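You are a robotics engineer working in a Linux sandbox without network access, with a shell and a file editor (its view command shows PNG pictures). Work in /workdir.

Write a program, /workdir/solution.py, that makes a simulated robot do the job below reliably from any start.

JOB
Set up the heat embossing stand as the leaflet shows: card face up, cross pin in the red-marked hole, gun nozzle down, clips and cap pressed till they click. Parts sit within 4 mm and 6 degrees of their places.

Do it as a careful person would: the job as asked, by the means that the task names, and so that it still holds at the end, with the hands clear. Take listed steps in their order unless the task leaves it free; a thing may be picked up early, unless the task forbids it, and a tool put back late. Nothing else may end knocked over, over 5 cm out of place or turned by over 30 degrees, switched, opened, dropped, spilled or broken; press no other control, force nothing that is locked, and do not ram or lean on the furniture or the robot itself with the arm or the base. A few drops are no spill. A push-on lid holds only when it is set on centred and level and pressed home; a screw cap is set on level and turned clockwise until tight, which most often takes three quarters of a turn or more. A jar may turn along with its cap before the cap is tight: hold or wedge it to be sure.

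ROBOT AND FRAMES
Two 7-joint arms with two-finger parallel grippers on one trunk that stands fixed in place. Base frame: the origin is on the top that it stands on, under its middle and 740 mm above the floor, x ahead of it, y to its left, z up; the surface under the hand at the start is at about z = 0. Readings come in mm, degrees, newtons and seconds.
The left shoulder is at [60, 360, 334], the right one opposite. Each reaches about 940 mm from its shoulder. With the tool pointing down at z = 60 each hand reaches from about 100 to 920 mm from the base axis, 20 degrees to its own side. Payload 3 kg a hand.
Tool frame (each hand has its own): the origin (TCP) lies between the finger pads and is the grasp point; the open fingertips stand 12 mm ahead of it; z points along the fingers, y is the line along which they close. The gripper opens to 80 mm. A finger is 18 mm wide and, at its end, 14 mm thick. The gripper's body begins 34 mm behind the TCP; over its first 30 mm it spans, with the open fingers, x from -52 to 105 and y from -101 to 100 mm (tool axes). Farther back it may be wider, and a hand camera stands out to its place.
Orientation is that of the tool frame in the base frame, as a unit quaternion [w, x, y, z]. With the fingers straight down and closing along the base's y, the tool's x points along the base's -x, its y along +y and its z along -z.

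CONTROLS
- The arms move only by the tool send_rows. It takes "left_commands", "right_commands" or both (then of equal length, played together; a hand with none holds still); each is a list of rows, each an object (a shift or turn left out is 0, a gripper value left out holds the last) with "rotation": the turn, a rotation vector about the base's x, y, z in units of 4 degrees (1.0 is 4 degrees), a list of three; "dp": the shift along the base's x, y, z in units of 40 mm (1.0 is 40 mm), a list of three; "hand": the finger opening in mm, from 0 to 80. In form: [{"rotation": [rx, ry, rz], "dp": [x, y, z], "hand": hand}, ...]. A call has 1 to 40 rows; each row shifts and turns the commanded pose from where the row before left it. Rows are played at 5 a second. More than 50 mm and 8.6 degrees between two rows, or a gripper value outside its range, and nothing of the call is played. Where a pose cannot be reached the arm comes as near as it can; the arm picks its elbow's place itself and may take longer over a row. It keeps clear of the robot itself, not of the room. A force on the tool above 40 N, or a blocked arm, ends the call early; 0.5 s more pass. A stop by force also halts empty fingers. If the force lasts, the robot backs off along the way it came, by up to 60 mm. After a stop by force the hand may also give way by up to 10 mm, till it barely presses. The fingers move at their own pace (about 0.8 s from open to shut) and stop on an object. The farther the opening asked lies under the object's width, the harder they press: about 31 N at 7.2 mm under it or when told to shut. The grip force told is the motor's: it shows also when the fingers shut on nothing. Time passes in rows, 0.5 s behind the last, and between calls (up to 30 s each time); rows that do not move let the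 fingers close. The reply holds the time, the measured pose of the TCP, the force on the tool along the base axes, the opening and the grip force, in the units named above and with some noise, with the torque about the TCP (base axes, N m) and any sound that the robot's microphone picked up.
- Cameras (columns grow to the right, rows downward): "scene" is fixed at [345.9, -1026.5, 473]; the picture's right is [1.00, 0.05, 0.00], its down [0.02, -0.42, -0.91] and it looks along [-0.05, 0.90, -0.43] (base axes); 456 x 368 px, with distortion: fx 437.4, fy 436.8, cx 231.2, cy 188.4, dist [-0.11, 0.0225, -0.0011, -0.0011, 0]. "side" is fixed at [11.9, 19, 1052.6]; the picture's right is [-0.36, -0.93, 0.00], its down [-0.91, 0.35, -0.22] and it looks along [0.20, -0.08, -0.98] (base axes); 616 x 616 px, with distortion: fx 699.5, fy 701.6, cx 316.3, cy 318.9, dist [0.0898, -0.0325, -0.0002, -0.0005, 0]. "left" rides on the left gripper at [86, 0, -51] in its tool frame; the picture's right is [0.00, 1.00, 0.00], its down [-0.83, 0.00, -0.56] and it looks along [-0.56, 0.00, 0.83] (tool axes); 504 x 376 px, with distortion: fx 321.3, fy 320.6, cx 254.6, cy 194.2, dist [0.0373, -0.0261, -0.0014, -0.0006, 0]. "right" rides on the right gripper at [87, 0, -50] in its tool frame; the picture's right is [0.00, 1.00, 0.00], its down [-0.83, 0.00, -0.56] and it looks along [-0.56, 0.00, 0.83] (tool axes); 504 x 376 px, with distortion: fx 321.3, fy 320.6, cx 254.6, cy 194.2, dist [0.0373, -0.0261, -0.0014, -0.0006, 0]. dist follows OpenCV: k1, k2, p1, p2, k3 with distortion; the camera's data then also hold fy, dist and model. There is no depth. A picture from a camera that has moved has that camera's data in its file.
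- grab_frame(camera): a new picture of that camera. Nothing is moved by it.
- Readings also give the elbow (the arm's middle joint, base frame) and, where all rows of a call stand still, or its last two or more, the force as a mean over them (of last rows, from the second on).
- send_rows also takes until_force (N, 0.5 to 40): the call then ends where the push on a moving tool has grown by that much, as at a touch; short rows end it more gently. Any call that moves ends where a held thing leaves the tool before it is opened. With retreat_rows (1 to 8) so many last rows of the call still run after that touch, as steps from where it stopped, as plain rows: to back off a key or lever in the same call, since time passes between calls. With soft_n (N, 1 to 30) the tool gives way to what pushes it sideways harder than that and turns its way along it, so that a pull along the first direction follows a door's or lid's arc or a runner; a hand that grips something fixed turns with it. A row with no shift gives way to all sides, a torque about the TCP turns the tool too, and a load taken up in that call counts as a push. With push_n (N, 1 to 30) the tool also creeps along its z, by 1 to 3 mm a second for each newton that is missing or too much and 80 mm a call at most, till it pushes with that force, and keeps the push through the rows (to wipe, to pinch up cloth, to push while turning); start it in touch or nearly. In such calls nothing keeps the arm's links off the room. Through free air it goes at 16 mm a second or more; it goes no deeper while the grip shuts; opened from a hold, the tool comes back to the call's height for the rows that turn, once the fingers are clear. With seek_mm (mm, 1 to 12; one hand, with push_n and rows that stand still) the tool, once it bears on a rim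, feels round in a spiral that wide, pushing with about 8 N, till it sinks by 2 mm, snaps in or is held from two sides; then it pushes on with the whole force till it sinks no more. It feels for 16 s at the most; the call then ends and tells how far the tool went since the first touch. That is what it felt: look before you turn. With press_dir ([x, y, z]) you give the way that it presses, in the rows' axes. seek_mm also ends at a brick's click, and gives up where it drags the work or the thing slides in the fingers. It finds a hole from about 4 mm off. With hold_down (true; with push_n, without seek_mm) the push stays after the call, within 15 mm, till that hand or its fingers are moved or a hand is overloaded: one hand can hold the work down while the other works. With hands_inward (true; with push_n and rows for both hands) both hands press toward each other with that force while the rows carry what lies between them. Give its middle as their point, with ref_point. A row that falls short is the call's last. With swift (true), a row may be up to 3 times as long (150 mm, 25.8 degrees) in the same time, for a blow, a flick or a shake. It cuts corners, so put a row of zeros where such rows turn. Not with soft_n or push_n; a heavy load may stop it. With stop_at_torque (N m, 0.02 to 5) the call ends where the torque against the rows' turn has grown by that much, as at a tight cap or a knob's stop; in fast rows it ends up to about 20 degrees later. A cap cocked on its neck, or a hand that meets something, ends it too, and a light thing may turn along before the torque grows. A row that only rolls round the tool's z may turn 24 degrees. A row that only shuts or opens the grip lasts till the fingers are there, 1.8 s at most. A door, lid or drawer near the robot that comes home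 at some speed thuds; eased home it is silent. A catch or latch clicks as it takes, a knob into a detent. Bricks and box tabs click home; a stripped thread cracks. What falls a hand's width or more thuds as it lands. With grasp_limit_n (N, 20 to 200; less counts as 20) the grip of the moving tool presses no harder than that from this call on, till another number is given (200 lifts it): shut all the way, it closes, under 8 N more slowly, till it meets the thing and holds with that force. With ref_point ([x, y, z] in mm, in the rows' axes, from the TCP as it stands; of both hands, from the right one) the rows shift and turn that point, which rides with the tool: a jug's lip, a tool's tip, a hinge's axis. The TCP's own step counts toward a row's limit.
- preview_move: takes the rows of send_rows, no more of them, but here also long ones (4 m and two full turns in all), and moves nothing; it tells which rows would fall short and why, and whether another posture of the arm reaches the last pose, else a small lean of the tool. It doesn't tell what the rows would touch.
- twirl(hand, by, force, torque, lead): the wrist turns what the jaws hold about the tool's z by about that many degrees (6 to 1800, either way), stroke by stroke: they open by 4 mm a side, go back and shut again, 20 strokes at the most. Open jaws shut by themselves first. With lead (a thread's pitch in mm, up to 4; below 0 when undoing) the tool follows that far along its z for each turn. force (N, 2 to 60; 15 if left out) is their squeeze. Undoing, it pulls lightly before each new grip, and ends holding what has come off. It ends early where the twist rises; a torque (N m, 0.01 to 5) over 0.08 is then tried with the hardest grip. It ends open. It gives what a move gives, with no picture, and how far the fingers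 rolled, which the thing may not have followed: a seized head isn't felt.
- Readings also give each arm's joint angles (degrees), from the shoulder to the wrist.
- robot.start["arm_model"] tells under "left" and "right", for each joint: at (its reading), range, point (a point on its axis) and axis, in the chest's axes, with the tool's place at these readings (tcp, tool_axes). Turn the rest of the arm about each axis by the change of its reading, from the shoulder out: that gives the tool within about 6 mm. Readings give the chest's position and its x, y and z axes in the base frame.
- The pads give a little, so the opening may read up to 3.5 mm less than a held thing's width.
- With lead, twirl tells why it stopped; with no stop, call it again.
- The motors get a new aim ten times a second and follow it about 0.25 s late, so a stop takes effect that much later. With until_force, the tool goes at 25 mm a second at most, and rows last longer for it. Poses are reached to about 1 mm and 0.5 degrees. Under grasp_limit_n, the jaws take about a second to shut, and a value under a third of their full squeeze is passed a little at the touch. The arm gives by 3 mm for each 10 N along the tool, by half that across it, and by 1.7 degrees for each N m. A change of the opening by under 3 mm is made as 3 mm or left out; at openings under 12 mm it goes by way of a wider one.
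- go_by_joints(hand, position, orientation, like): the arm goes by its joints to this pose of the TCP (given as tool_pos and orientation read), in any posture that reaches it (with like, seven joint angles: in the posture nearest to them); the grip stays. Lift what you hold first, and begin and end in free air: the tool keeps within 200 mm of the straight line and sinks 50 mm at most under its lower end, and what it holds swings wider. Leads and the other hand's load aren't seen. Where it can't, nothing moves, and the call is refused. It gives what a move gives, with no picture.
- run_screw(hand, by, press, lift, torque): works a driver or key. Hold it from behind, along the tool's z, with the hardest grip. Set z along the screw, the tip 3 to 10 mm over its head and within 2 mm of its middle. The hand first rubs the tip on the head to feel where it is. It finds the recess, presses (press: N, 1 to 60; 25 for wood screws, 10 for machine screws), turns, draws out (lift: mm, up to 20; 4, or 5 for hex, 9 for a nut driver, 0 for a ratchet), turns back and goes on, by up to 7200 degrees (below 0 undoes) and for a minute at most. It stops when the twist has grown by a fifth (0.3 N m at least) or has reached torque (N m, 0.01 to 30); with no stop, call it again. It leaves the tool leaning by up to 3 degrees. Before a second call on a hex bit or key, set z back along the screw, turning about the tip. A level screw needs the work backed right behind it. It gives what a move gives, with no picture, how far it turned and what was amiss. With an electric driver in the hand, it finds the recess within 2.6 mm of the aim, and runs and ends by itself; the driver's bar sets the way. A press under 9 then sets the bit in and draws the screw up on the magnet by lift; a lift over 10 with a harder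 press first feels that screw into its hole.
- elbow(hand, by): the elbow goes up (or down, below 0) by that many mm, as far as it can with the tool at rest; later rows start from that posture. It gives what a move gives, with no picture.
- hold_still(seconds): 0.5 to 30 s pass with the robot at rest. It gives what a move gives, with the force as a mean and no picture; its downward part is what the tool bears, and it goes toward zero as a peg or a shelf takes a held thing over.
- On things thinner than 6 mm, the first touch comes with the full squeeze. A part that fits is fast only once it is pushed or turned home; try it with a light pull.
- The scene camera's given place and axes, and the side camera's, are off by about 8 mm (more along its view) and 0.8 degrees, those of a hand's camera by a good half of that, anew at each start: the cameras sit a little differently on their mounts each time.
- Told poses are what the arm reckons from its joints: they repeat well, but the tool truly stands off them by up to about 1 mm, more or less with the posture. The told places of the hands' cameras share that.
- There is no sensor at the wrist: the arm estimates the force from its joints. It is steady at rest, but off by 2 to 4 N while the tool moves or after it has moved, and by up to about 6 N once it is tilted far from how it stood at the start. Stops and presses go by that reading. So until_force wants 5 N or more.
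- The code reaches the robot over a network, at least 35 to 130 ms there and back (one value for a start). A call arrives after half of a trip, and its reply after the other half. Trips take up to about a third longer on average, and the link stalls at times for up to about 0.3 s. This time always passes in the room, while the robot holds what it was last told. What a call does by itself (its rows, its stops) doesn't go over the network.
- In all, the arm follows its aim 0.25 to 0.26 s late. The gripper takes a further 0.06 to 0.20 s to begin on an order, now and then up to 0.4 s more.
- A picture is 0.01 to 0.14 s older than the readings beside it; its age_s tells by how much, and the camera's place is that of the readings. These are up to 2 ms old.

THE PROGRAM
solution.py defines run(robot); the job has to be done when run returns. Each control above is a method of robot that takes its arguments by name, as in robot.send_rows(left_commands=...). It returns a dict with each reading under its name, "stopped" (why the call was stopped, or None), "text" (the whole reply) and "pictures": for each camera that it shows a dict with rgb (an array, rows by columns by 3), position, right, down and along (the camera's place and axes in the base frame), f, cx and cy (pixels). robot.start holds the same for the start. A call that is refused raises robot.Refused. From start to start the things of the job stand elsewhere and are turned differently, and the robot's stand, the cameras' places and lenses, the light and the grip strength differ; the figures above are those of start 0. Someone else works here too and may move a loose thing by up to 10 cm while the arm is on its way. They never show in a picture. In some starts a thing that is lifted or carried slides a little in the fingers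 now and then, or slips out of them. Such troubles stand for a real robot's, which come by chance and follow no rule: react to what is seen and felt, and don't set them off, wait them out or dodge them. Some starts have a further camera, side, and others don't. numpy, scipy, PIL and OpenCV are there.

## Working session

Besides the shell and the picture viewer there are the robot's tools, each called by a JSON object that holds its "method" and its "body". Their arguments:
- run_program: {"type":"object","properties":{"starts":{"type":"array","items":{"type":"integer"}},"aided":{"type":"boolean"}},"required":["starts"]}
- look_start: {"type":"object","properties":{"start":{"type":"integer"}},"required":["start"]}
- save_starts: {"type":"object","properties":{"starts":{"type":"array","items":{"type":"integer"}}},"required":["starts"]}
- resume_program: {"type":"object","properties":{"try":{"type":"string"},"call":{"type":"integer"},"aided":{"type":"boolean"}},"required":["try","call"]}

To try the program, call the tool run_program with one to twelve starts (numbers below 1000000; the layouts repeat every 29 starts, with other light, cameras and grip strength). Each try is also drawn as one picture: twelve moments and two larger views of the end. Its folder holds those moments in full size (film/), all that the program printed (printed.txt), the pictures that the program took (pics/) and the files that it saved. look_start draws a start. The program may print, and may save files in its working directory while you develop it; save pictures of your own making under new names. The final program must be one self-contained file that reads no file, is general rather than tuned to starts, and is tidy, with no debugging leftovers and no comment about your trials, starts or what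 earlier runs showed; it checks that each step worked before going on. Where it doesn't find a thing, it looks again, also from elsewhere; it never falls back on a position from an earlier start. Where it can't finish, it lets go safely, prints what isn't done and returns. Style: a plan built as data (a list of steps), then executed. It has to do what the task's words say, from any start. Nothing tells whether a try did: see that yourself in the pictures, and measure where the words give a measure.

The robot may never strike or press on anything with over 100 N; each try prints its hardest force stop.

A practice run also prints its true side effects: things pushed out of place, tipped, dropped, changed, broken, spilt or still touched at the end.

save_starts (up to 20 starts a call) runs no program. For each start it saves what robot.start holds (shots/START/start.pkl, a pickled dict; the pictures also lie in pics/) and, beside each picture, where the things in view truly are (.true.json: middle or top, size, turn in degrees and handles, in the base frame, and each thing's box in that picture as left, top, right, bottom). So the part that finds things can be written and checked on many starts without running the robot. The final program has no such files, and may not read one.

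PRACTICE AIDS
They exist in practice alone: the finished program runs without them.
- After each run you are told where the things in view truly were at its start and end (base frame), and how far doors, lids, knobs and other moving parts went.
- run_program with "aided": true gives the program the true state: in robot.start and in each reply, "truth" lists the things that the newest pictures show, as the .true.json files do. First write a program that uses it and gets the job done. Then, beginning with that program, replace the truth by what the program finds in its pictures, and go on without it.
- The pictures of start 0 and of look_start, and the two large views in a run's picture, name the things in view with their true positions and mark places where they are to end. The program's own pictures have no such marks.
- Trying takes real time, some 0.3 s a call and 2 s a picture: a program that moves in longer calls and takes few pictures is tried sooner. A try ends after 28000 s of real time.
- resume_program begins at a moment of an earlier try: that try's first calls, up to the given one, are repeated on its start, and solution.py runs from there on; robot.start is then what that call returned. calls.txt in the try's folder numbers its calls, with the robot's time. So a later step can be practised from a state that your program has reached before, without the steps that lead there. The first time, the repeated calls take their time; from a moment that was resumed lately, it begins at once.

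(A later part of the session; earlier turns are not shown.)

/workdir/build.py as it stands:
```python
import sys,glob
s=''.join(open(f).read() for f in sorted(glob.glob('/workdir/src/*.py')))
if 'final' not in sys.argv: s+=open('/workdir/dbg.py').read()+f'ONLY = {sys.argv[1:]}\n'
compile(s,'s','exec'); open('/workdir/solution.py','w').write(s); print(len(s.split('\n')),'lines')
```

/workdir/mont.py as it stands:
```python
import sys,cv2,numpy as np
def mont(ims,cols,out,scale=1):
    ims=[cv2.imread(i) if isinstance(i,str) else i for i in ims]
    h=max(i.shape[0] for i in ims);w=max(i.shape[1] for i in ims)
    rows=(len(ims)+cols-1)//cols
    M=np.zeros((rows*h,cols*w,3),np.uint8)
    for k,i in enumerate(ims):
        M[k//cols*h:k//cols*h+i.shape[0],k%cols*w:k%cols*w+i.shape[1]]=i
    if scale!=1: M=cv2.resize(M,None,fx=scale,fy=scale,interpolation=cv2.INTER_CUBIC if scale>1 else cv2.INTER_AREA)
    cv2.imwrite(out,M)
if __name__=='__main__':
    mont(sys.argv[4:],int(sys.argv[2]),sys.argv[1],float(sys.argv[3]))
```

```bash
cd /workdir && cat src/e_*.py src/f_*.py
```

```text
# ---------------------------------------------------------------- moving an arm

def posture(side, tools):
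    """For tool poses, about how an arm with its elbow up stands: its reach and its three wrist joints."""
    shoulder, axis = np.array([60, 360 * side, 334]), tools[..., :3, 2]
    flange = wrist = tools[..., :3, 3] - 212 * axis
    for _ in range(4):
        out, reach = unit(wrist - shoulder), distance(wrist, shoulder)
        normal = unit(np.cross(Z, out))
        droop = (np.arccos(np.clip((reach ** 2 + 47600) / (786 * reach), -1, 1)) + 0.21)[..., None]
        forearm = np.cos(droop) * out - np.sin(droop) * np.cross(out, normal)
        back = unit(dot(forearm, axis)[..., None] * axis - forearm + 0.7 * np.cross(normal, axis))
        wrist = flange + 88 * back
    spin = side * np.degrees(np.arctan2(dot(back, tools[..., :3, 1]), dot(back, tools[..., :3, 0])))
    bend = np.degrees(np.arctan2(-dot(forearm, back), dot(forearm, axis)))
    return reach, angle(np.cross(axis, back), normal), bend, (spin + 225) % 360 - 180


def strain(value, easy, limit):
    """Nothing while a value is easy, rising to one at its limit, and endless beyond."""
    share = np.maximum((value - easy) / (limit - easy), 0)
    return np.where(share > 1, np.inf, share ** 2)


def awkwardness(side, tools):
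    reach, roll, bend, spin = posture(side, tools)
    return (2 * strain(reach, 560, 705) + 3 * strain(reach, 380, 250) + 2 * strain(roll, 40, 150)
            + 3 * strain(bend, 25, -24) + strain(np.abs(spin), 0, 156)
            + 2 * strain(angle(tools[..., :3, 2], -Z), 0, 100))


def line(start, end, length=45, degrees=8, twist=0):
    """Poses from start to end in even steps, with so many whole extra turns about the tool's z."""
    bow = swing(start[:3, 2], end[:3, 2])
    roll = turn_between(turn(bow) @ start, end) @ end[:3, 2] + 360 * twist
    count = int(max(distance(start[:3, 3], end[:3, 3]) / length, np.hypot(np.linalg.norm(bow), roll) / degrees)) + 1
    return [frame((turn(share * bow) @ start @ turn(share * roll * Z))[:3, :3],
                  start[:3, 3] + share * (end[:3, 3] - start[:3, 3])) for share in np.arange(1, count + 1) / count]


def sweep(side, start, end):
    """The line from start to end that keeps the last joint of the wrist within its range."""
    def excursion(poses):
        return np.abs(np.unwrap(posture(side, np.array([start] + poses))[3], period=360)).max()

    return min((line(start, end, twist=twist) for twist in (0, 1, -1)), key=excursion)


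def backed(tool, length):
    return tool @ shift(-length * Z)


def near(a, b, length, degrees):
    return distance(a[:3, 3], b[:3, 3]) < length and np.linalg.norm(turn_between(a, b)) < degrees


class Arm:
    """One arm with its hand and camera."""

    def __init__(self, robot, name):
        self.robot, self.name, self.side = robot, name, SIDES[name]
        self.mount, self.load, self.clicks, self.shunned = Mount(), None, 0, []
        self.parking = frame(DOWN[:3, :3], [480, 420 * self.side, 480])
        self.read(robot.start)
        self.camera = inverse(self.pose) @ View(robot.start["pictures"][name], self.pose, self.gap, self.mount).told

    def read(self, reply):
        w, x, y, z = reply[self.name + "_orientation"]
        self.pose = frame(Rotation.from_quat([x, y, z, w]).as_matrix(), reply[self.name + "_tool_pos"])
        self.gap = reply[self.name + "_finger_gap"]
        self.joints = reply[self.name + "_joint angles"]
        return reply

    def look(self):
        self.send([{}] * 2)
        picture = self.robot.grab_frame(camera=self.name)["pictures"][self.name]
        return View(picture, self.pose, self.gap, self.mount)

    def rows(self, poses):
        return [{"dp": ((b[:3, 3] - a[:3, 3]) / 40).tolist(), "rotation": (turn_between(a, b) / 4).tolist()}
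                for a, b in zip([self.pose] + poses, poses)]

    def send(self, rows, **options):
        """Play rows; tell whether the call was stopped."""
        try:
            reply = self.read(self.robot.send_rows(**{self.name + "_commands": rows}, **options))
        except self.robot.Refused as refusal:
            raise Trouble(f"the {self.name} arm refused a move ({refusal})") from refusal
        self.clicks += any(sound in str(reply.get("heard")) for sound in ("snap", "click"))
        if self.load and self.gap < self.load.kind.width - 6:
            part, self.load = self.load, None
            raise Trouble(f"the {part.name} has left the fingers")
        return reply["stopped"] is not None

    def reaches(self, poses):
        """Whether the arm can follow these poses from where it is."""
        rows = self.rows(poses[::-len(poses) // 39][::-1])
        try:
            reply = self.robot.preview_move(**{self.name + "_commands": rows})
        except self.robot.Refused:
            return False
        return not any("would fall short" in key for key in reply)

    def follow(self, poses, opening=None):
        """Go through free air."""
        rows = self.rows(poses)
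        if opening:
            rows[0]["hand"] = float(opening)
        for first in range(0, len(rows), 40):
            if self.send(rows[first:first + 40]):
                raise Trouble(f"the {self.name} arm was stopped on its way")
        if not near(self.pose, poses[-1], 4, 2) and near(self.pose, poses[-1], 30, 10):
            self.send(self.rows(line(self.pose, poses[-1], 10)) + [{}])
        if not near(self.pose, poses[-1], 6, 3):
            raise Trouble(f"the {self.name} arm fell short")

    def settle(self, pose, tip):
        """Come to rest at a pose close by, as exactly as the arm can at this point of the tool's frame."""
        for within in np.arange(0.4, 0.9, 0.07):
            if near(self.pose @ shift(tip), pose @ shift(tip), within, within):
                return
            rows = self.rows(line(self.pose, pose, 10, 3))
            self.send(rows + [{}])

    def feel(self, pose, step=2.0, force=7):
        """Go straight toward a pose till something is touched; tell whether it was."""
        return self.send(self.rows(line(self.pose, pose, max(step, distance(self.pose[:3, 3], pose[:3, 3]) / 39))),
                         until_force=force)

    def wiggle(self, axes):
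        """Bear lightly along the third axis and circle a little, so that a part held up on a rim drops in."""
        pressed = shift(2 * axes[:, 2]) @ self.pose
        self.send(self.rows([shift(radius * axes @ [np.cos(phase), np.sin(phase), 0])
                             @ turn(0.6 * radius * np.sin(1.5 * phase) * axes[:, 2], pressed[:3, 3]) @ pressed
                             for radius in (0.7, 1.4) for phase in np.arange(10) * np.pi / 5] + [pressed]),
                  until_force=20)

    def press(self, direction):
        """Push along a direction in small steps till a click is heard, then ease off; tell whether one was."""
        start, clicks = self.pose, self.clicks
        step = {"dp": (direction / 40).tolist()}
        for depth in range(2, 24, 2):
            if self.send([step] * 2):
                break
            if self.clicks > clicks:
                lead = depth - (self.pose[:3, 3] - start[:3, 3]) @ direction
                self.send([{"dp": (-lead / 40 * direction).tolist()}, {}])
                break
        return self.clicks > clicks

    def open(self, opening):
        self.load = None
        self.send([{"hand": float(min(opening, 80))}] + [{}] * 2)

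    def shut(self, squeeze=200):
        self.send([{"hand": 0.0}] + [{}] * 3, grasp_limit_n=squeeze)

    def aimed(self, point, heading, tilt, length):
        """The tool pose that shows a point in the middle of the picture, from so far."""
        tool = turn(heading * Z) @ turn(tilt * Y) @ DOWN
        return shift(point - carry(tool @ self.camera, length * Z)) @ tool


# ---------------------------------------------------------------- what is known of the worktop

FOUND = 0.36


@dataclass(eq=False)
class Part:
    """A thing of the kit, where it is, and the pictures taken since it came there."""
    name: str
    kind: Kind
    body: Body = None
    views: list = field(default_factory=list)
    in_hand: np.ndarray = None


def redness(points, views, body):
    """How much redder than green these points of a body show."""
    points = carry(body.pose, points)
    seen = [lookup(view.image, view.project(points)[0][None])[0, view.sees(points, body)] for view in views]
    red, green, _ = np.vstack(seen + [np.ones((1, 3))]).sum(0)
    return np.log(red / green)


def patch(x, y, z):
    return np.array(list(itertools.product(x, y, z)), float)


def card_facing(body, views):
    """The card's pose with its copper hexagon toward its -y."""
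    half = patch(range(-18, 19), range(-28, -9), [3])
    return max((Body(CARD, body.pose @ turn(spin * Z)) for spin in (0, 180)), key=lambda b: redness(half, views, b))


def red_band(body, views, height):
    return redness(patch([-10], range(-7, 8), np.arange(-2, 3) + height), views, body)


def column_facing(body, views):
    """The column's pose with its red band toward its -x."""
    return max((Body(COLUMN, body.pose @ turn(spin * Z)) for spin in (0, 90, 180, 270)),
               key=lambda b: max(red_band(b, views, height) for height in HOLES))


class Scene:
    """Both arms, the parts, and all else that is in the way."""

    def __init__(self, robot):
        self.arms = [Arm(robot, name) for name in SIDES]
        self.parts = {name: Part(name, kind) for key, kind in KINDS.items()
                      for name in (["first clip", "second clip"] if key == "clip" else [key])}
        self.base = Part("base", None)
        self.board, self.fixtures, self.region = None, [], WORKTOP

    @property
    def floors(self):
        return [self.board, self.base.body]

    def others(self, part=None):
        """The things on the board other than this part."""
        return [each.body for each in (self.base, *self.parts.values()) if each.body and each is not part]

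    def obstacles(self, part=None):
        return ROOM + self.fixtures + self.others(part)

    def find_stand(self, views):
        """Find the board, the base and the leaflet, and calibrate the cameras on the base."""
        yaws = np.arange(-10, 10.1, 1)
        self.board = set_on([], likely_places(BOARD, 0, yaws, views, count=1)[0])
        base = calibrate(search(BASE, [0], views, [self.board], [])[0], views)
        if agreement(base, views) < 0.25:
            raise Trouble("the base was not found")
        self.base.body = base
        self.board = fit(self.board, views, (8, 8, 0.01, 0.01, 0.01, 2), [base])
        foot = set_on([], likely_places(LEAFLET_FOOT, 0, yaws, views, count=1)[0])
        self.fixtures = [self.board, Body(LEAFLET, foot.pose @ turn(-LEAFLET_SLOPE * Y))]
        if foot.middle[0] > base.middle[0]:
            self.region = (WORKTOP[0], np.array([foot.middle[0] + 10, WORKTOP[1][1]]))

    def find_at_start(self, part, views):
        """Find a part as it is laid out, and note the rest that it lies on."""
        if part.kind.rest is BLOCK:
            corners = self.board.points[:, :2]
            body, score = search(Shape(COLUMN.prisms + BLOCK.prisms), [0], views, [self.board], self.others(part),
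                                 (corners.min(0) + 20, corners.max(0) - 20))
            self.note(part, body, score, views)
        if not part.body:
            self.find(part, views, [self.board], self.region)
        if part.body and part.kind.rest:
            pose = part.body.pose
            ahead = pose[:3, 0] if pose[2, 2] > 0.7 else pose[:3, 2]
            self.fixtures.append(Body(part.kind.rest, frame(
                turn(np.degrees(np.arctan2(ahead[1], ahead[0])) * Z)[:3, :3], [*pose[:2, 3], BOARD.bounds[1][2]])))

    def find(self, part, views, floors, region):
        others = self.others(part)
        self.note(part, *search(part.kind.shape, part.kind.leans, views, floors, others, region), views)

    def note(self, part, body, score, views):
        """Take a match for the part if it is good enough."""
        facing = {CARD: card_facing, COLUMN: column_facing}.get(part.kind.shape, lambda body, views: body)
        part.body, part.views = (facing(body, views), list(views)) if score > FOUND else (None, [])

    def refine(self, part, view):
        """Measure a resting part anew with a closer view; forget its place if it is not there."""
        others = self.others(part)
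        for views in (part.views + [view], [view]):
            body, _ = measure(part.body, part.kind.leans, views, self.floors, others, 5)
            if agreement(body, [view], others) > FOUND:
                part.body, part.views = body, views
                return
        part.body, part.views = None, []
        raise Trouble(f"the {part.name} is not where it was")

    def track(self, part, view, spread):
        """Measure a part of the stand again, so that it is known as this hand sees it now."""
        part.body = fit(part.body, [view], spread, self.others(part), 3)

    def follow_load(self, arm):
        arm.load.body = Body(arm.load.kind.shape, arm.pose @ arm.load.in_hand)

    def measure_load(self, arm, view):
        """Measure how the part sits in the fingers, where it may have slid."""
        self.follow_load(arm)
        part, others = arm.load, self.others(arm.load)
        fits = [fit(part.body, [view], spread, others, reach, arm.pose[:3, :3], arm.pose[:3, 3])
                for spread, reach in (((1, 0.5, 0.7, 0.7, 2, 0.7), 3), ((5, 0.5, 5, 1, 10, 1), 8))]
        scores = np.array([agreement(body, [view], others) for body in fits]) * [1.1, 1]
        part.body = fits[np.argmax(scores)]
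        part.in_hand = inverse(arm.pose) @ part.body.pose
```

```bash
cd /workdir && cat src/g_*.py src/h_*.py src/i_*.py
```

```text
# ---------------------------------------------------------------- planning grips and paths

STAND_OFF = 45
PLAY_TO_TAKE, PLAY_TO_LEAVE = 14, 8
REGRIP = 6


@dataclass(eq=False)
class Place:
    """Where a part goes: its pose on a host, and from how far it goes there along which of its own axes."""
    host: Part
    pose: np.ndarray
    travel: float = 15
    way: tuple = (0, 0, -1)
    clicks: bool = False
    slack: float = 1.8

    @property
    def goal(self):
        return self.host.body.pose @ self.pose if self.host else self.pose

    @property
    def direction(self):
        return self.goal[:3, :3] @ self.way


@dataclass(eq=False)
class Leg:
    """One grip on a part: the arm, the tool's pose where it takes the part, and where it leaves it."""
    arm: Arm
    taking: np.ndarray
    leaving: np.ndarray
    grip: np.ndarray
    place: Place


def room(tools, points, needs, obstacles):
    """For each tool pose, the least room to spare round the points that ride on the tool."""
    spare = np.full(len(tools), 25.0)
    for first in range(0, len(tools), 200):
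        some = slice(first, first + 200)
        spots = carry(tools[some], points)
        low, high = spots.min((0, 1)), spots.max((0, 1))
        for body in obstacles:
            if distance(np.clip(body.middle, low, high), body.middle) < body.shape.radius + 30:
                spare[some] = np.minimum(spare[some], (body.gap(spots) - needs).min(1))
    return spare


def stances(scene, part, pose, play, lead):
    """For each arm and grip, the best tool pose at the part in this pose, and its cost.

    The hand must have room there, on its way off along the fingers, and where it is led in from.
    """
    kind = part.kind
    spins = np.array([turn(spin * Z) for spin in kind.spins])
    tools = pose @ spins @ np.array([grip for grip, _ in kind.grips])[:, None]
    costs = np.array([awkwardness(arm.side, tools) for arm in scene.arms])
    for cost, arm in zip(costs, scene.arms):
        for other, extra in [(backed(arm.pose, -STAND_OFF), -0.6)] + [(bad, 3) for bad in arm.shunned]:
            cost += extra * np.exp(-np.square((tools - other) / [0.5, 0.5, 0.5, 60]).sum((-1, -2)))
    points, needs = hand_points(kind.width + play)
    body = Body(kind.shape, pose)
    for moved, obstacles in ((tools, [body]), (backed(tools, STAND_OFF / 2), [body]),
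                             (backed(tools, STAND_OFF), [body]), (shift(lead) @ tools, [])):
        usable = np.isfinite(costs).any(0)
        obstacles = scene.obstacles(part) + obstacles
        spare = room(moved[usable], points, needs, obstacles)
        wider = room(moved[usable], points[needs > 2], needs[needs > 2], obstacles) if moved is tools else 25
        costs[:, usable] += np.where(spare < 0, np.inf, 0) + strain(wider, 8, -1)
    best = np.argmin(costs, 2)
    return costs.min(2), tools[np.arange(len(tools)), best]


def free_places(scene, part):
    """Ways to set a part down on the two emptiest spots of the board."""
    low, high = BOARD.bounds
    spots = carry(scene.board.pose, patch(np.arange(low[0] + 50, high[0] - 40, 15),
                                          np.arange(low[1] + 50, high[1] - 40, 15), [high[2]]))
    things = scene.others(part) + scene.fixtures[1:] + ROOM[1:]
    space = np.min([body.gap(spots + 8 * Z, 130) for body in things], 0)
    space += 0.25 * np.minimum(spots[:, 0], 330) - 0.05 * np.abs(spots[:, 1])
    places = []
    for _ in range(2):
        spot = spots[np.argmax(space)]
        space[distance(spots, spot) < 150] = -np.inf
        for lean in part.kind.leans:
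            for yaw in range(0, 360, 360 if lean == 0 and len(part.kind.spins) > 2 else 45):
                pose = shift(spot) @ turn(yaw * Z) @ turn(lean * Y) @ shift(-part.kind.shape.middle)
                body = set_on([scene.board], Body(part.kind.shape, pose))
                if min(thing.gap(body.points).min() for thing in things) > 10:
                    places.append(Place(None, body.pose, way=tuple(-body.pose[2, :3])))
    return places


def best_leg(scene, part, place):
    """The next grip that brings a part toward its place, by way of a free spot if need be."""
    def leaving(place):
        return stances(scene, part, place.goal, PLAY_TO_LEAVE, -place.travel * place.direction)

    def joint(a, b):
        return a[0] + b[0] + [cost for _, cost in part.kind.grips]

    start, end = stances(scene, part, part.body.pose, PLAY_TO_TAKE, 20 * Z), leaving(place)
    options = [(joint(start, end), end, place)]
    if options[0][0].min() > REGRIP:
        spots = {spot: leaving(spot) for spot in free_places(scene, part)}
        last = {spot: joint(there, end).min() + REGRIP for spot, there in spots.items()}
        for spot, there in spots.items():
            rest = min([last[spot]] + [joint(there, spots[other]).min() + REGRIP + last[other] for other in spots])
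            options.append((joint(start, there) + rest, there, spot))
    costs, there, place = min(options, key=lambda option: option[0].min())
    if np.isinf(costs.min()):
        raise Trouble(f"no grip on the {part.name} leaves the hand enough room")
    index = np.unravel_index(np.argmin(costs), costs.shape)
    return Leg(scene.arms[index[0]], start[1][index], there[1][index], part.kind.grips[index[1]][0], place)


def route(scene, arm, start, end, gap, part=None, in_hand=None):
    """A path up, across and down, as low as the things on the way allow."""
    points, needs = hand_points(round(gap))
    if part:
        load = carry(in_hand, part.kind.shape.skin[0])
        points, needs = np.vstack([points, load]), np.r_[needs, [3] * len(load)]
    obstacles = scene.obstacles(part)
    direct = line(start, end, 8, 3)
    if len(direct) < 4 and room(np.array(direct), points, needs, obstacles).min() >= 0:
        return line(start, end)
    low = min(start[2, 3], end[2, 3])
    for bulge, height in itertools.product((0, 80), np.arange(low, 500, 20)):
        up, over = (shift(max(height - pose[2, 3], 0) * Z) @ pose for pose in (start, end))
        across = sweep(arm.side, up, over)
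        across = [shift(bulge * np.sin(np.pi * (k + 1) / len(across)) * X * min(1, len(across) / 12)) @ pose
                  for k, pose in enumerate(across)] if bulge else across
        probes = [pose for a, b in zip([up] + across, across) for pose in line(a, b, 16)]
        if room(np.array([up] + probes), points, needs, obstacles).min() > 14:
            return [pose for a, b in zip([start, up] + across, [up] + across + [end]) for pose in line(a, b)]
    raise Trouble(f"the {arm.name} hand has no free path")


# ---------------------------------------------------------------- getting about and looking

OVERVIEW = {"left": [(400, 290, 20), (400, 60, 20), (240, 100, 34), (260, 300, 34)],
            "right": [(400, -400, 20), (400, -170, 20), (240, -70, 34), (260, -270, 34)]}


def park(scene, arm):
    if not near(arm.pose, arm.parking, 30, 20):
        arm.follow(route(scene, arm, arm.pose, arm.parking, arm.gap))


def make_way(scene, arm):
    for other in scene.arms:
        if other is not arm:
            park(scene, other)


def travel(scene, arm, pose, opening=None):
    """Bring a hand and its load to a pose, with the other arm out of the way."""
    make_way(scene, arm)
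    load = (arm.load, arm.load.in_hand) if arm.load else ()
    arm.follow(route(scene, arm, arm.pose, pose, max(arm.gap, opening or 0), *load), opening)


def look_from(scene, arm, pose):
    travel(scene, arm, pose, 80)
    return arm.look()


def overview(scene):
    """Pictures of the whole worktop from above."""
    return [look_from(scene, arm, arm.aimed([x, y, 400], 0, tilt, 0))
            for arm in scene.arms for x, y, tilt in OVERVIEW[arm.name]]


def look_round(scene, point, length=260, count=2):
    """Pictures of a point from well different sides."""
    ways = list(itertools.product(range(0, 360, 30), (5, 20, 35)))
    tools = np.array([[arm.aimed(point, heading, tilt, length) for heading, tilt in ways] for arm in scene.arms])
    costs = np.array([awkwardness(arm.side, poses) + 0.5 * near(arm.pose, arm.parking, 30, 20)
                      + np.where(room(poses, *hand_points(80), scene.obstacles()) > 18, 0, np.inf)
                      for arm, poses in zip(scene.arms, tools)])
    rays = (tools @ scene.arms[0].camera)[..., :3, 2]
    views = []
    while len(views) < count and np.isfinite(costs.min()):
        index = np.unravel_index(np.argmin(costs), costs.shape)
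        views.append(look_from(scene, scene.arms[index[0]], tools[index]))
        costs += 3 * np.exp(-np.square(angle(rays, rays[index]) / 25))
    return views


def survey(scene):
    """Calibrate the hand cameras and find everything."""
    views = overview(scene)
    for arm in scene.arms:
        find_fingers(finger_view([view for view in views if view.mount is arm.mount]))
    middle = likely_places(BASE, 0, np.arange(0, 360, 4), views, count=1)[0].middle
    for arm in scene.arms[::-1]:
        views += [look_from(scene, arm, arm.aimed(middle, heading * arm.side, tilt, 330))
                  for heading, tilt in ((-50, 10), (50, 20))]
    scene.find_stand(views)
    for part in scene.parts.values():
        scene.find_at_start(part, views)
    return views


def relocate(scene, part, last):
    """Look for a part round the point where it was last, then everywhere."""
    part.body = None
    if last is not None:
        spot = np.array([*last[:2], 10])
        scene.find(part, look_round(scene, spot, 340, 3), scene.floors,
                   (spot[:2] - 160, np.minimum(spot[:2] + 160, scene.region[1])))
    if not part.body:
        scene.find(part, overview(scene), scene.floors, scene.region)
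    if not part.body:
        raise Trouble(f"the {part.name} was not found")


# ---------------------------------------------------------------- taking and placing

NUDGES = [(0, 0), (0, 0), (1.5, 0), (-1.5, 0), (0, 1.5), (0, -1.5), (2, 2), (-2, -2), (2, -2), (-2, 2)]


def feasible(scene, part, leg):
    """Whether the arm can go through with a leg; the end that it cannot reach is shunned from now on."""
    arm, before = leg.arm, backed(leg.taking, STAND_OFF)
    hover = shift(-leg.place.travel * leg.place.direction) @ leg.leaving
    make_way(scene, arm)
    path = route(scene, arm, arm.pose, before, 80) + line(before, leg.taking)
    if not arm.reaches(path):
        arm.shunned.append(leg.taking)
        return False
    path += route(scene, arm, leg.taking, hover, part.kind.width, part, inverse(leg.grip)) + line(hover, leg.leaving)
    if not arm.reaches(path):
        arm.shunned.append(leg.leaving)
        return False
    return True


def approach(scene, part, place):
    """Plan a leg and look at the part from just before the grip, till plan and picture agree."""
    looked = None
    for _ in range(14):
        leg = best_leg(scene, part, place)
        arm, before = leg.arm, backed(leg.taking, STAND_OFF)
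        if not feasible(scene, part, leg):
            continue
        if looked is arm and near(arm.pose, before, 12, 12):
            return leg
        travel(scene, arm, before, min(80, part.kind.width + 30))
        scene.refine(part, arm.look())
        looked = arm
    raise Trouble(f"no arm reaches the {part.name} and its place")


def take(scene, part, leg):
    arm, kind = leg.arm, part.kind
    arm.follow(line(arm.pose, backed(leg.taking, STAND_OFF)) * 2, min(80, kind.width + PLAY_TO_TAKE))
    for rest, step in ((5, 5), (0, 2), (0, 2)):
        if not near(arm.pose, leg.taking, 0.7, 0.7):
            touched = arm.feel(backed(leg.taking, rest), step)
    if touched and not near(arm.pose, leg.taking, 2, 2):
        arm.shunned.append(leg.taking)
        raise Trouble(f"the hand touched something on its way to the {part.name}")
    arm.shut(kind.squeeze)
    if not kind.width - 4 < arm.gap < kind.width + 2.5:
        raise Trouble(f"the fingers shut to {arm.gap:.0f} mm, which does not fit the {part.name}")
    held = inverse(arm.pose) @ leg.taking
    centred = shift(-held[1, 3] * Y) @ turn(swing(held[:3, 1], Y), held[:3, 3]) @ held
    arm.load, part.in_hand, part.views = part, centred @ inverse(leg.grip), []


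def feel_home(arm, home, place):
    """Go on toward the tool's pose at the place while there is headway; tell how far short it ends."""
    direction, before = place.direction, np.inf
    across = unit(np.cross(direction, [0.9, 0.1, 0.1]))
    for _ in range(6):
        left = (home[:3, 3] - arm.pose[:3, 3]) @ direction
        arm.feel(shift((left + 2) * direction) @ arm.pose, force=7 if np.isinf(before) else 10)
        short = (home[:3, 3] - arm.pose[:3, 3]) @ direction
        if short < place.slack or short > before - 1:
            break
        before = short
        arm.wiggle(np.c_[across, np.cross(direction, across), direction])
    return short


def put(scene, part, leg):
    """Bring the part to its place and feel it home, with small nudges while it is held up short."""
    arm, place = leg.arm, leg.place
    spin = inverse(place.goal) @ leg.leaving @ inverse(leg.grip)
    tip = np.ptp(part.kind.shape.bounds, axis=0) / 2 * place.way

    def tool_at(depth, nudge=(0, 0)):
        return shift(depth * place.direction) @ place.goal @ shift([*nudge, 0]) @ spin @ inverse(part.in_hand)

    travel(scene, arm, tool_at(-place.travel))
    for nudge in NUDGES:
        view = arm.look()
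        scene.measure_load(arm, view)
        if place.host:
            scene.track(place.host, view, (1, 1, 0.7, 0.2, 0.2, 0.7) if place.host is scene.base else [1.5] * 6)
        if not near(tool_at(0), leg.leaving, 40, 30):
            raise Trouble(f"the {part.name} has slid too far in the fingers")
        arm.settle(tool_at(-place.travel, nudge), carry(part.in_hand, part.kind.shape.middle + tip))
        short = feel_home(arm, tool_at(0, nudge), place)
        if short < place.slack:
            break
        arm.follow(line(arm.pose, shift((short - place.travel) * place.direction) @ arm.pose, 8))
    else:
        raise Trouble(f"the {part.name} is held up {short:.0f} mm short of its place")
    if place.clicks:
        arm.press(place.direction)
    scene.follow_load(arm)
    arm.open(part.kind.width + PLAY_TO_LEAVE)
    arm.follow(line(arm.pose, backed(arm.pose, STAND_OFF), 10))


# ---------------------------------------------------------------- the job

@dataclass
class Step:
    text: str
    part: Part
    place: Place


def ring_colours(base, views):
    """The powder that belongs in each ring."""
    band = tube(37.5, 21.8, 21.8).outline(0, 4)[0]

    def share(ring, powder):
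        points = carry(base.pose, band + [*ring, 0])
        return sum(paint_share(view, points, np.full(len(points), powder)) @ view.sees(points) for view in views)

    return max(itertools.permutations(POWDERS), key=lambda order: sum(map(share, RINGS, order)))


def make_plan(scene, views):
    """The steps of the leaflet, in its order."""
    parts, base = scene.parts, scene.base
    column, holder = parts["column"], parts["holder"]
    hole = max(HOLES, key=lambda height: red_band(column.body, column.views, height))
    return [
        Step("lay the tile in its seat", parts["tile"], Place(base, shift([*SEAT, PLATE]), 12)),
        Step("lay the card face up on the tile", parts["card"], Place(base, shift([*SEAT, PLATE + 8]), 12, slack=4.5)),
        *(Step(f"press the {name} on its stud", parts[name], Place(base, shift([*stud, 25]), 13, clicks=True, slack=5))
          for name, stud in zip(("first clip", "second clip"), STUDS)),
        *(Step(f"stand the {powder} pot in its ring", parts[powder + " pot"], Place(base, shift([*ring, PLATE]), 14))
          for powder, ring in zip(ring_colours(base.body, views), RINGS)),
        Step("stand the column in its socket", column, Place(base, shift([*SOCKET, PLATE]), 35)),
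        Step("push the pin through the red-marked hole", parts["pin"],
             Place(column, shift([0, -33, hole]) @ turn(-90 * X), 39, (0, 0, 1))),
        Step("lower the holder down the column onto the pin", holder, Place(column, shift([0, 0, hole + 2.5]), 72)),
        Step("press the cap on the column", parts["cap"], Place(column, shift([0, 0, 150]), 14, clicks=True, slack=5)),
        Step("hang the gun nozzle down in the holder's ring", parts["gun"],
             Place(holder, shift([-HOLDER_REACH, 0, 15.8 - 44]), 50))]


def perform(scene, step):
    part = step.part
    for _ in range(6):
        last = part.body.middle if part.body else None
        try:
            leg = approach(scene, part, step.place)
            take(scene, part, leg)
            put(scene, part, leg)
            scene.refine(part, leg.arm.look())
            if leg.place is step.place:
                return
        except Trouble as trouble:
            print(f"{step.text}: {trouble}")
            raise


def run(robot):
    scene = Scene(robot)
    for step in make_plan(scene, survey(scene)):
        perform(scene, step)
    for arm in scene.arms:
        park(scene, arm)
```

```bash
cd /workdir && cat dbg.py dev.py ov.py; cat runs/017_start1/log.txt | head -120
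```

```text
# ======== DEBUG
import time as _time, traceback as _tb
np.set_printoptions(precision=1, suppress=True, linewidth=200)
_T = {'truth': [], 't': 0, 'n': 0, 'seen': set()}
_NAMES = {'tile': 'white tile', 'card': 'powdered card', 'column': 'square column', 'pin': 'cross pin', 'holder': 'holder arm', 'cap': 'column cap',
          'gun': 'heat gun', 'first clip': 'red clip', 'second clip': 'red clip', 'base': 'stand base'}
def _err(part):
    if not part.body: return 'none'
    key = _NAMES.get(part.name, part.name.replace(' pot', ' powder pot'))
    c = [t for t in _T['truth'] if key in t['name']]
    if not c: return f'at{part.body.middle} lean {angle(part.body.pose[:3,2],Z):.1f}'
    t = min(c, key=lambda t: distance(part.body.middle, t['centre']))
    return f"e{part.body.middle - t['centre']} lean {angle(part.body.pose[:3,2],Z):.1f}/{t['tilt']}" + (f" yaw {np.degrees(np.arctan2(part.body.pose[1,0],part.body.pose[0,0])):.1f}/{t['yaw']:.0f}" if len(getattr(part.kind,'spins',()))<3 else '')
def _log(*a): open('log.txt', 'a').write(' '.join(f"[{_T['n']} {_T['t']:.0f}] {' '.join(map(str, a))}".split()).replace('[ ', '[') + '\n')
_print = print
def print(*a): _log('PRINT', *a); _print(*a)
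class _Robot:
    def __init__(s, r): s.r = r; s.start = r.start; s.Refused = r.Refused; _T['truth'] = r.start.get('truth', [])
    def __getattr__(s, k):
        def call(**kw):
            _T['n'] += 1
            rep = getattr(s.r, k)(**kw)
            if k == 'grab_frame': _T['truth'] = rep.get('truth', [])
            _T['t'] = rep.get('t', _T['t']); _T['rep'] = rep
            for key in rep:
                if key not in s.start and key not in ('truth',):
                    if key.startswith(('stops so far', 'taken', 'stopped in')) or 'allow a turn' in key or 'mean force' in key: continue
                    if 'force on the tool' not in key and (k != 'preview_move' or 'short' in key): _log('   ', k, key, '=', str(rep[key])[:150], *([rep['left_contact_force'][2], rep['right_contact_force'][2]] if key == 'heard' else []))
            if rep.get('stopped') and 'as much as was asked' not in rep['stopped']: _log('    STOPPED', rep['stopped'][:160])
            return rep
        return call
def _wrap(owner, name, after):
    f = owner[name] if isinstance(owner, dict) else getattr(owner, name)
    def g(*a, **k):
        t0 = _time.process_time(); r = f(*a, **k); _T['cpu'] = _time.process_time() - t0; after(r, *a, **k); return r
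    owner.__setitem__(name, g) if isinstance(owner, dict) else setattr(owner, name, g)
def _tool(p): return f"{p[:3,3].round()} tilt {angle(p[:3,2],-Z):.0f} cam {np.degrees(np.arctan2(p[1,0],p[0,0])):.0f}"
def _leg(r, scene, part, place):
    _log('leg', part.name, r.arm.name, _tool(r.taking), '->', _tool(r.leaving), 'STAGE' if r.place is not place else '', f"{_T['cpu']:.1f}s")
_wrap(globals(), 'best_leg', _leg)
_wrap(Scene, 'refine', lambda r, s, p, v: _log('  refine', p.name, _err(p), f"{agreement(p.body,[v],s.others(p)):.2f}", len(p.views)))
_wrap(Scene, 'track', lambda r, s, p, v, *a: _log('  track', p.name, _err(p), f"{agreement(p.body,[v],s.others(p)):.2f}"))
_wrap(Scene, 'measure_load', lambda r, s, arm, v: _log('  load', arm.load.name, _err(arm.load), f"{agreement(arm.load.body,[v],s.others(arm.load)):.2f}"))
_REC = []; _VIEWS = []
def _rec(tag, s, p, v):
    _REC.append(dict(tag=tag, n=_T['n'], name=p.name, view=_VIEWS.index(v), mount=v.mount.pose, tool=v.tool, gap=v.gap,
                     poses={q.name: q.body.pose for q in (s.base, *s.parts.values()) if q.body}, truth=_T['truth']))
_wrap(Arm, 'look', lambda r, arm: _VIEWS.append(r))
_wrap(Scene, 'refine', lambda r, s, p, v: _rec('refine', s, p, v))
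_wrap(Scene, 'track', lambda r, s, p, v, *a: _rec('track', s, p, v))
_wrap(Scene, 'measure_load', lambda r, s, arm, v: _rec('load', s, arm.load, v))
_wrap(Scene, 'find', lambda r, s, p, *a: _log('  find', p.name, _err(p)))
def _feel(r, arm, pose, *a, **k):
    rep = _T['rep']; r and _log('  feel', 'touch' if r else 'free', arm.pose[:3,3] - pose[:3,3], 'F', rep[arm.name + '_contact_force'], 'gap', arm.gap)
_wrap(Arm, 'feel', _feel)
_wrap(globals(), 'feel_home', lambda r, *a: _log(f'  short {r:.1f}'))
_wrap(Arm, 'wiggle', lambda r, arm, *a: _log('  wiggle', arm.pose[:3,3], _T['rep'][arm.name + '_contact_force']))
_wrap(Arm, 'shut', lambda r, arm, *a: _log('  shut', arm.gap, np.round(arm.joints), np.round(posture(arm.side, arm.pose)) - [0,0,0,45]))
_wrap(Arm, 'settle', lambda r, arm, pose, *a: _log('  settle', arm.pose[:3,3] - pose[:3,3], np.round(arm.joints), np.round(posture(arm.side, arm.pose)) - [0,0,0,45]))
_make_plan = make_plan
def make_plan(scene, views):
    import pickle
    plan = _make_plan(scene, views)
    return [s for s in plan if not ONLY or any(k in s.part.name for k in ONLY)]
_run = run
def run(robot):
    try: _run(_Robot(robot))
    except Exception as e: _log('EXC', repr(e) if isinstance(e, Trouble) else _tb.format_exc()[-700:])
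    import pickle; pickle.dump(dict(rec=_REC, views=[dict(tool=v.tool, gap=v.gap, mount=v.mount.pose) for v in _VIEWS]), open('rec.pkl', 'wb'))
    _log('cpu', _time.process_time())
import sys,glob,json,pickle,os,time,types
import numpy as np, cv2
from mont import mont
def source(): return ''.join(open(f).read() for f in sorted(glob.glob('/workdir/src/*.py')))
open('/workdir/main.py','w').write(source())
from main import *
import main
CAMT=frame(np.array([[0,1,0],[-0.826,0,-0.564],[-0.564,0,0.826]]).T,[86.5,0,-50.5])
def loadpic(f):
    j=json.load(open(f[:-4]+'.json')); j['rgb']=cv2.imread(f)[:,:,::-1].copy(); return j
def survey(run):
    s=int(run.split('start')[1]); st=pickle.load(open(f'shots/{s}/start.pkl','rb')); out={}
    for h in SIDES:
        q=st[h+'_orientation']; tool=frame(Rotation.from_quat(q[1:]+q[:1]).as_matrix(),st[h+'_tool_pos']); m=Mount()
        rel=inverse(tool)@View(st['pictures'][h],tool,80,m).told; out[h]=[]
        for f in sorted(glob.glob(f'runs/{run}/pics/*_{h}.png'))[1:]:
            j=loadpic(f); t=View(j,tool,80,m).told@inverse(rel); out[h].append(View(j,t,st[h+'_finger_gap'],m))
    return out,json.load(open(glob.glob(f'runs/{run}/**/truth.json',recursive=True)[0]))
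def draw(view,bodies,others=(),size=450,extra=None,pad=15):
    P=[view.edges(b,others)[0] for b in bodies]+([extra] if extra is not None else []); P=np.vstack(P)
    if len(P)<3: return None
    uv=view.project(P)[0]; H,W=view.image.shape[:2]
    lo=np.maximum(uv.min(0)-pad,0).astype(int); hi=np.minimum(uv.max(0)+pad,[W,H]).astype(int); S=size/max(hi-lo)
    im=(255*(view.image[lo[1]:hi[1],lo[0]:hi[0],::-1]/255.)**.7).astype(np.uint8); im=cv2.resize(im,None,fx=S,fy=S,interpolation=cv2.INTER_CUBIC)
    for q in uv: cv2.circle(im,tuple(((q-lo+.5)*S*4-2).astype(int)),4,(0,255,0),-1,cv2.LINE_AA,2)
    return im
np.set_printoptions(precision=2,suppress=True,linewidth=200)
def calibrated(run):
    V,T=survey(run); b=[x for x in T if x['name']=='stand base'][0]['centre']
    for h in V: find_fingers(finger_view(V[h]))
    allv=V['left']+V['right']; return V,allv,T,calibrate(Body(BASE,shift([b[0],b[1],9])),allv)
def dims(make,par,cases,reach=(3,2,2),spread=(3,3,3,.01,.01,3)):
    "make(par)->Shape; cases: list of (pose,views,others). fits par"
    from scipy.optimize import least_squares
    par=dict(par); keys=list(par); cases=[list(c) for c in cases]
    for pix in reach:
        sh=make(par); A=[];B=[]; res=[]
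        alt=[make({**par,k:par[k]+1e-3}) for k in keys]
        for a in alt: a.step=sh.step
        H=np.eye(len(keys))*1e-2; gsum=np.zeros(len(keys))
        for c in cases:
            body=fit(Body(sh,c[0]),c[1],spread,c[2],pix); c[0]=body.pose; rows=[];O=[];W=[]
            for v in c[1]:
                e=carry(inverse(body.pose),v.eye); P0,T0,out=sh.contour(e); P=carry(body.pose,P0); ok=v.sees(P,body,c[2])
                if ok.sum()<2: continue
                alts=[a.contour(e)[0] for a in alt]
                if any(len(x)!=len(P0) for x in alts): continue
                uv,n,g=v.trace(P[ok],T0[ok]@body.pose[:3,:3].T); o,cl=v.search(uv,n,pix)
                J=np.array([dot((x-P0)[ok]@body.pose[:3,:3].T,g)/1e-3 for x in alts]).T
                rows.append(np.c_[J,levers(P[ok],g,body.middle)]);O.append(o);W.append(cl/(1+(o/.5)**2))
            if not rows: continue
            R=np.vstack(rows);O=np.concatenate(O);W=np.concatenate(W); n=len(keys); res.append(O[W>.1])
            M=R.T*W@R+np.diag([0]*n+list(4/np.array(spread)**2)); g=R.T*W@O; K=M[:n,n:]@np.linalg.inv(M[n:,n:])
            H+=M[:n,:n]-K@M[n:,:n]; gsum+=g[:n]-K@g[n:]
        st=np.linalg.solve(H,gsum)*1.3; par={k:par[k]+d for k,d in zip(keys,st)}
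    sd=np.sqrt(np.diag(np.linalg.inv(H)))*.5
    print('med %.2f'%np.median(abs(np.concatenate(res))),' '.join(f'{k}={par[k]:.2f}±{s:.2f}' for k,s in zip(keys,sd)))
    return par,cases

def shape_of(n): return BASE if n=='base' else KINDS['clip' if 'clip' in n else n].shape
def records(run):
    R=pickle.load(open(glob.glob(f'runs/{run}/**/rec.pkl',recursive=True)[0],'rb'))
    files=sorted([f for f in glob.glob(f'runs/{run}/pics/*.png') if not os.path.basename(f).startswith('000_')],key=lambda f:int(os.path.basename(f).split('_')[0]))
    def view(i): d=R['views'][i]; return View(loadpic(files[i]),d['tool'],d['gap'],Mount(d['mount']))
    for r in R['rec']: r['bodies']={k:Body(shape_of(k),p) for k,p in r['poses'].items()}
    return R['rec'],view
from dev import *
"ov.py run cols size n[:name+name]... overlay of the records at call numbers"
rec,view=records(sys.argv[1]); show=[]
for a in sys.argv[4:]:
    n,*names=a.split(':'); rs=[r for r in rec if r['n']==int(n)]; r=rs[-1]; B=r['bodies']; names=names or [x['name'] for x in rs]
    v=view(r['view']); im=cv2.resize((255*(v.image[:,:,::-1]/255.)**.7).astype(np.uint8),None,fx=float(sys.argv[3]),fy=float(sys.argv[3]),interpolation=cv2.INTER_CUBIC); S=float(sys.argv[3])
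    for k,c in zip(names,[(0,255,0),(0,255,255),(255,0,255),(255,255,0)]):
        k=[x for x in B if k in x][0]
        for q in v.project(v.edges(B[k],[b for j,b in B.items() if j!=k])[0])[0]: cv2.circle(im,tuple(((q+.5)*S*4-2).astype(int)),4,c,-1,cv2.LINE_AA,2)
    cv2.putText(im,a,(5,15),0,.5,(255,255,255)); show.append(im)
mont(show,int(sys.argv[2]),'v/s.png')
[39 56] find gun e[-0. 0.1 -0. ] lean 90.0/90
[39 56] find holder e[-1.1 0.5 -0. ] lean 0.0/0 yaw 0.0/-90
[39 56] find card e[-0.3 0.4 -1.4] lean 0.0/0 yaw 0.1/-90
[39 56] find tile e[0.1 0.5 -0. ] lean 0.0/0 yaw 84.7/175
[39 56] find pin e[-0.3 -0.3 -0. ] lean 90.0/91
[39 56] find first clip e[-0.8 0.1 -0. ] lean 0.0/0
[39 56] find second clip e[-0.5 0.1 -0. ] lean 0.0/0
[39 56] find gold pot e[0.1 -0.5 -0.2] lean 0.0/0
[39 56] find copper pot e[0. 0.1 -0.2] lean 0.0/0
[39 56] find silver pot e[0.3 -0.3 -0.2] lean 0.0/0
[39 56] find cap e[0. 0.1 -1.4] lean 0.0/0
[39 56] leg tile left [559. 155. 23.] tilt 0 cam 175 -> [402. -75. 37.] tilt 0 cam 90 1.9s
[44 91] refine tile e[-0. -0.1 -0. ] lean 0.0/0 yaw 84.8/175 0.82 13
[44 91] leg tile left [559. 154. 23.] tilt 0 cam 175 -> [402. -75. 37.] tilt 0 cam 90 1.8s
[50 102] shut 55.4 [14. 32. 7. 127. -10. 21. 24.] [463. 0. 22. 17.]
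[53 108] load tile e[-0.3 -1.5 0.3] lean 0.6/0 yaw -179.6/90 0.74
[53 108] track base e[-0.4 -0.8 -0.3] lean 0.0/0 yaw 0.4/-90 0.49
[56 111] settle [-0. -0.5 -0.3] [28. 32. 22. 124. -25. 27. -20.] [470. 0. 25. -38.]
[57 114] feel touch [-0.1 -0. 2.4] F [1.2, 2.7, 2.1] gap 55.4
[57 114] short 0.4
[61 118] refine tile e[-1.3 -1.2 0.2] lean 0.0/0 yaw -179.9/90 0.90 1
[61 118] leg card right [380. 205. 28.] tilt 0 cam -90 -> [401. -66. 42.] tilt 0 cam -90 0.1s
[67 130] refine card e[-0.1 0.3 -1.7] lean 0.0/0 yaw 0.1/-90 0.84 13
[67 130] leg card right [380. 205. 27.] tilt 0 cam -90 -> [401. -66. 42.] tilt 0 cam -90 0.1s
[74 139] shut 53.3 [45. 46. 16. 101. -20. 36. -17.] [570. 0. 35. -29.]
[77 144] load card e[0.2 0.1 -1.1] lean 0.2/0 yaw 0.6/-89 0.58
[77 144] track base e[0.1 -0.4 -0.8] lean 0.1/0 yaw 0.3/-90 0.52
[79 147] settle [-0.2 -0. -0.1] [27. 19. 12. 145. -14. 16. -40.] [370. 0. 16. -50.]
[80 149] feel touch [0.3 0.5 4.8] F [0.9, 0.1, 2.5] gap 53.3
[80 149] short 2.8
[84 153] refine card e[0.7 -1.3 -1.3] lean 1.6/0 yaw 0.3/-89 0.59 1
[84 153] leg first clip right [305. 264. 26.] tilt 0 cam -70 -> [402. -119. 51.] tilt 0 cam -90 5.7s
[89 164] refine first clip e[-0.6 0.1 -0. ] lean 0.0/0 0.45 13
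[89 164] leg first clip right [305. 264. 26.] tilt 0 cam -70 -> [402. -119. 51.] tilt 0 cam -100 5.9s
[96 178] shut 16.3 [50. 49. 20. 95. -24. 40. -27.] [591. 0. 37. -41.]
[99 183] load first clip e[-0.4 -1. -0.5] lean 0.2/0 0.67
[99 183] track base e[-0.2 -0.2 -0.9] lean 0.0/0 yaw 0.0/-90 0.72
[103 188] settle [0.4 -0.1 -0.3] [22. 14. 11. 151. -12. 16. -36.] [338. 1. 16. -45.]
[104 190] feel touch [-0.1 -0.2 4. ] F [-1.2, -1.6, 2.7] gap 16.6
[104 190] short 2.0
[109 195] send_rows heard = snap -0.8 28.9
[114 201] refine first clip e[0.1 -0.8 -0.3] lean 0.0/0 0.76 1
[114 201] leg second clip right [183. 184. 17.] tilt 0 cam -60 -> [402. -12. 51.] tilt 0 cam -100 5.5s
[119 211] refine second clip e[-0.4 0.3 -1.2] lean 0.0/0 0.81 13
[119 211] leg second clip right [184. 184. 16.] tilt 0 cam -60 -> [402. -12. 51.] tilt 0 cam -90 5.3s
[125 224] shut 16.6 [54. 37. 20. 122. -29. 26. -23.] [482. 0. 23. -43.]
[128 228] load second clip e[-0.1 -1.6 0.1] lean 0.6/0 0.74
[128 228] track base e[0.4 -0. -1.3] lean 0.1/0 yaw -0.0/-90 0.60
[130 231] settle [0. 0.2 0.4] [28. 22. 16. 138. -18. 22. -31.] [407. 1. 22. -43.]
[131 232] feel touch [0.1 -0.5 10.4] F [-0.6, -1.4, 3.7] gap 16.6
[132 237] wiggle [402.5 -11.4 55.2] [-2.7, -1.8, 1.1]
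[133 238] feel touch [-0.1 -0.2 4.6] F [0.1, -1.4, 0.9] gap 16.6
[133 238] short 2.6
[140 246] send_rows heard = snap -0.8 37.2
[145 251] refine second clip e[0.3 -0.5 -0.6] lean 0.0/0 0.79 1
[145 251] leg gold pot left [225. -140. 40.] tilt 0 cam 60 -> [380. -186. 53.] tilt 0 cam 80 8.4s
[151 270] refine gold pot e[-1.3 -0.2 1. ] lean 0.0/0 0.82 1
[151 270] leg gold pot left [224. -139. 41.] tilt 0 cam 60 -> [380. -186. 53.] tilt 0 cam 80 8.6s
[157 286] shut 34.1 [43. 31. 25. 129. -31. 25. -26.] [444. 0. 22. -48.]
[160 290] load gold pot e[-0.8 -1.3 1.2] lean 0.5/1 0.55
[160 290] track base e[-0.6 -0.7 -0.5] lean 0.2/0 yaw -0.1/-90 0.77
[164 294] settle [-0.1 -0. -0.2] [38. 39. 23. 107. -22. 38. -26.] [547. 1. 36. -40.]
[165 297] feel touch [0.3 -0.8 2.7] F [0.9, 1.0, 0.0] gap 34.1
[165 297] short 0.7
[169 301] refine gold pot e[-0.9 -1.1 0.7] lean 0.0/0 0.52 1
[169 301] leg copper pot left [235. -192. 40.] tilt 0 cam 60 -> [429. -187. 54.] tilt 0 cam 50 7.5s
[174 313] PRINT stand the copper pot in its ring: the copper pot is not where it was
[174 313] EXC Trouble('the copper pot is not where it was')
[174 313] cpu 101.12602497
```

```bash
cd /workdir && python3 build.py column pin holder cap gun && ls start0/pics shots/1 shots/1/pics
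```

```text
1550 lines
shots/1:
pics
start.pkl

shots/1/pics:
000_left.json
000_left.png
000_left.true.json
000_right.json
000_right.png
000_right.true.json
000_scene.json
000_scene.png
000_scene.true.json
000_side.json
000_side.png
000_side.true.json

start0/pics:
000_left.json
000_left.png
000_right.json
000_right.png
000_scene.json
000_scene.png
000_side.json
000_side.png
```

{"method": "run_program", "body": {"starts": [1], "aided": true}}

```text
start 1: the program ran to its end; ended at 569 s after 201 calls; force stops 0; side effects: none; picture: runs/018_start1/film.png
truly, at the start (base frame, mm): gold powder pot middle [225.0, -139.0, 28.0], turned -62.0 degrees; copper powder pot middle [235.0, -192.0, 28.0], turned -88.0 degrees; silver powder pot middle [164.0, -110.0, 19.0], turned 80.0 degrees; white tile middle [549.0, 155.0, 13.0], turned 175.0 degrees; powdered card middle [380.0, 205.0, 20.0], turned -90.0 degrees; square column middle [490.0, 85.0, 88.0], turned -90.0 degrees; cross pin middle [406.0, -288.0, 18.0], turned 152.0 degrees; holder arm middle [372.0, 95.0, 25.0], turned -90.0 degrees; cordless heat gun middle [496.0, -360.0, 32.0], turned -180.0 degrees; red clip middle [184.0, 184.0, 9.0], turned 178.0 degrees; red clip middle [306.0, 264.0, 18.0], turned 46.0 degrees; column cap middle [251.0, 53.0, 17.0], turned 21.0 degrees; heat stand leaflet middle [676.0, -145.0, 133.0], turned -89.0 degrees; napkin middle [431.0, 461.0, 27.0], its own corners [[329.0, 567.0, 45.0], [367.0, 430.0, 0.0], [522.0, 366.0, 8.0], [581.0, 447.0, 15.0]], 23% lying open; stand base middle [430.0, -100.0, 31.0], turned -90.0 degrees; purple project board middle [385.0, -100.0, 16.0], turned -90.0 degrees
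truly, at the end (base frame, mm): gold powder pot middle [225.0, -138.0, 28.0], turned -62.0 degrees; copper powder pot middle [235.0, -191.0, 28.0], turned -88.0 degrees; silver powder pot middle [164.0, -110.0, 19.0], turned 80.0 degrees; white tile middle [549.0, 156.0, 13.0], turned 175.0 degrees; powdered card middle [380.0, 206.0, 20.0], turned -90.0 degrees; square column middle [478.0, -64.0, 102.0], turned -90.0 degrees; cross pin middle [418.0, -130.0, 32.0], turned -67.0 degrees; holder arm middle [371.0, 96.0, 25.0], turned -90.0 degrees; cordless heat gun middle [496.0, -359.0, 32.0], turned -180.0 degrees; red clip middle [184.0, 184.0, 9.0], turned 178.0 degrees; red clip middle [306.0, 265.0, 18.0], turned 46.0 degrees; column cap middle [251.0, 54.0, 17.0], turned 21.0 degrees; stand base middle [430.0, -99.0, 31.0], turned -90.0 degrees; purple project board middle [385.0, -99.0, 16.0], turned -90.0 degrees; heat stand leaflet middle [676.0, -145.0, 133.0], turned -89.0 degrees
push the pin through the red-marked hole: the pin is not where it was
```

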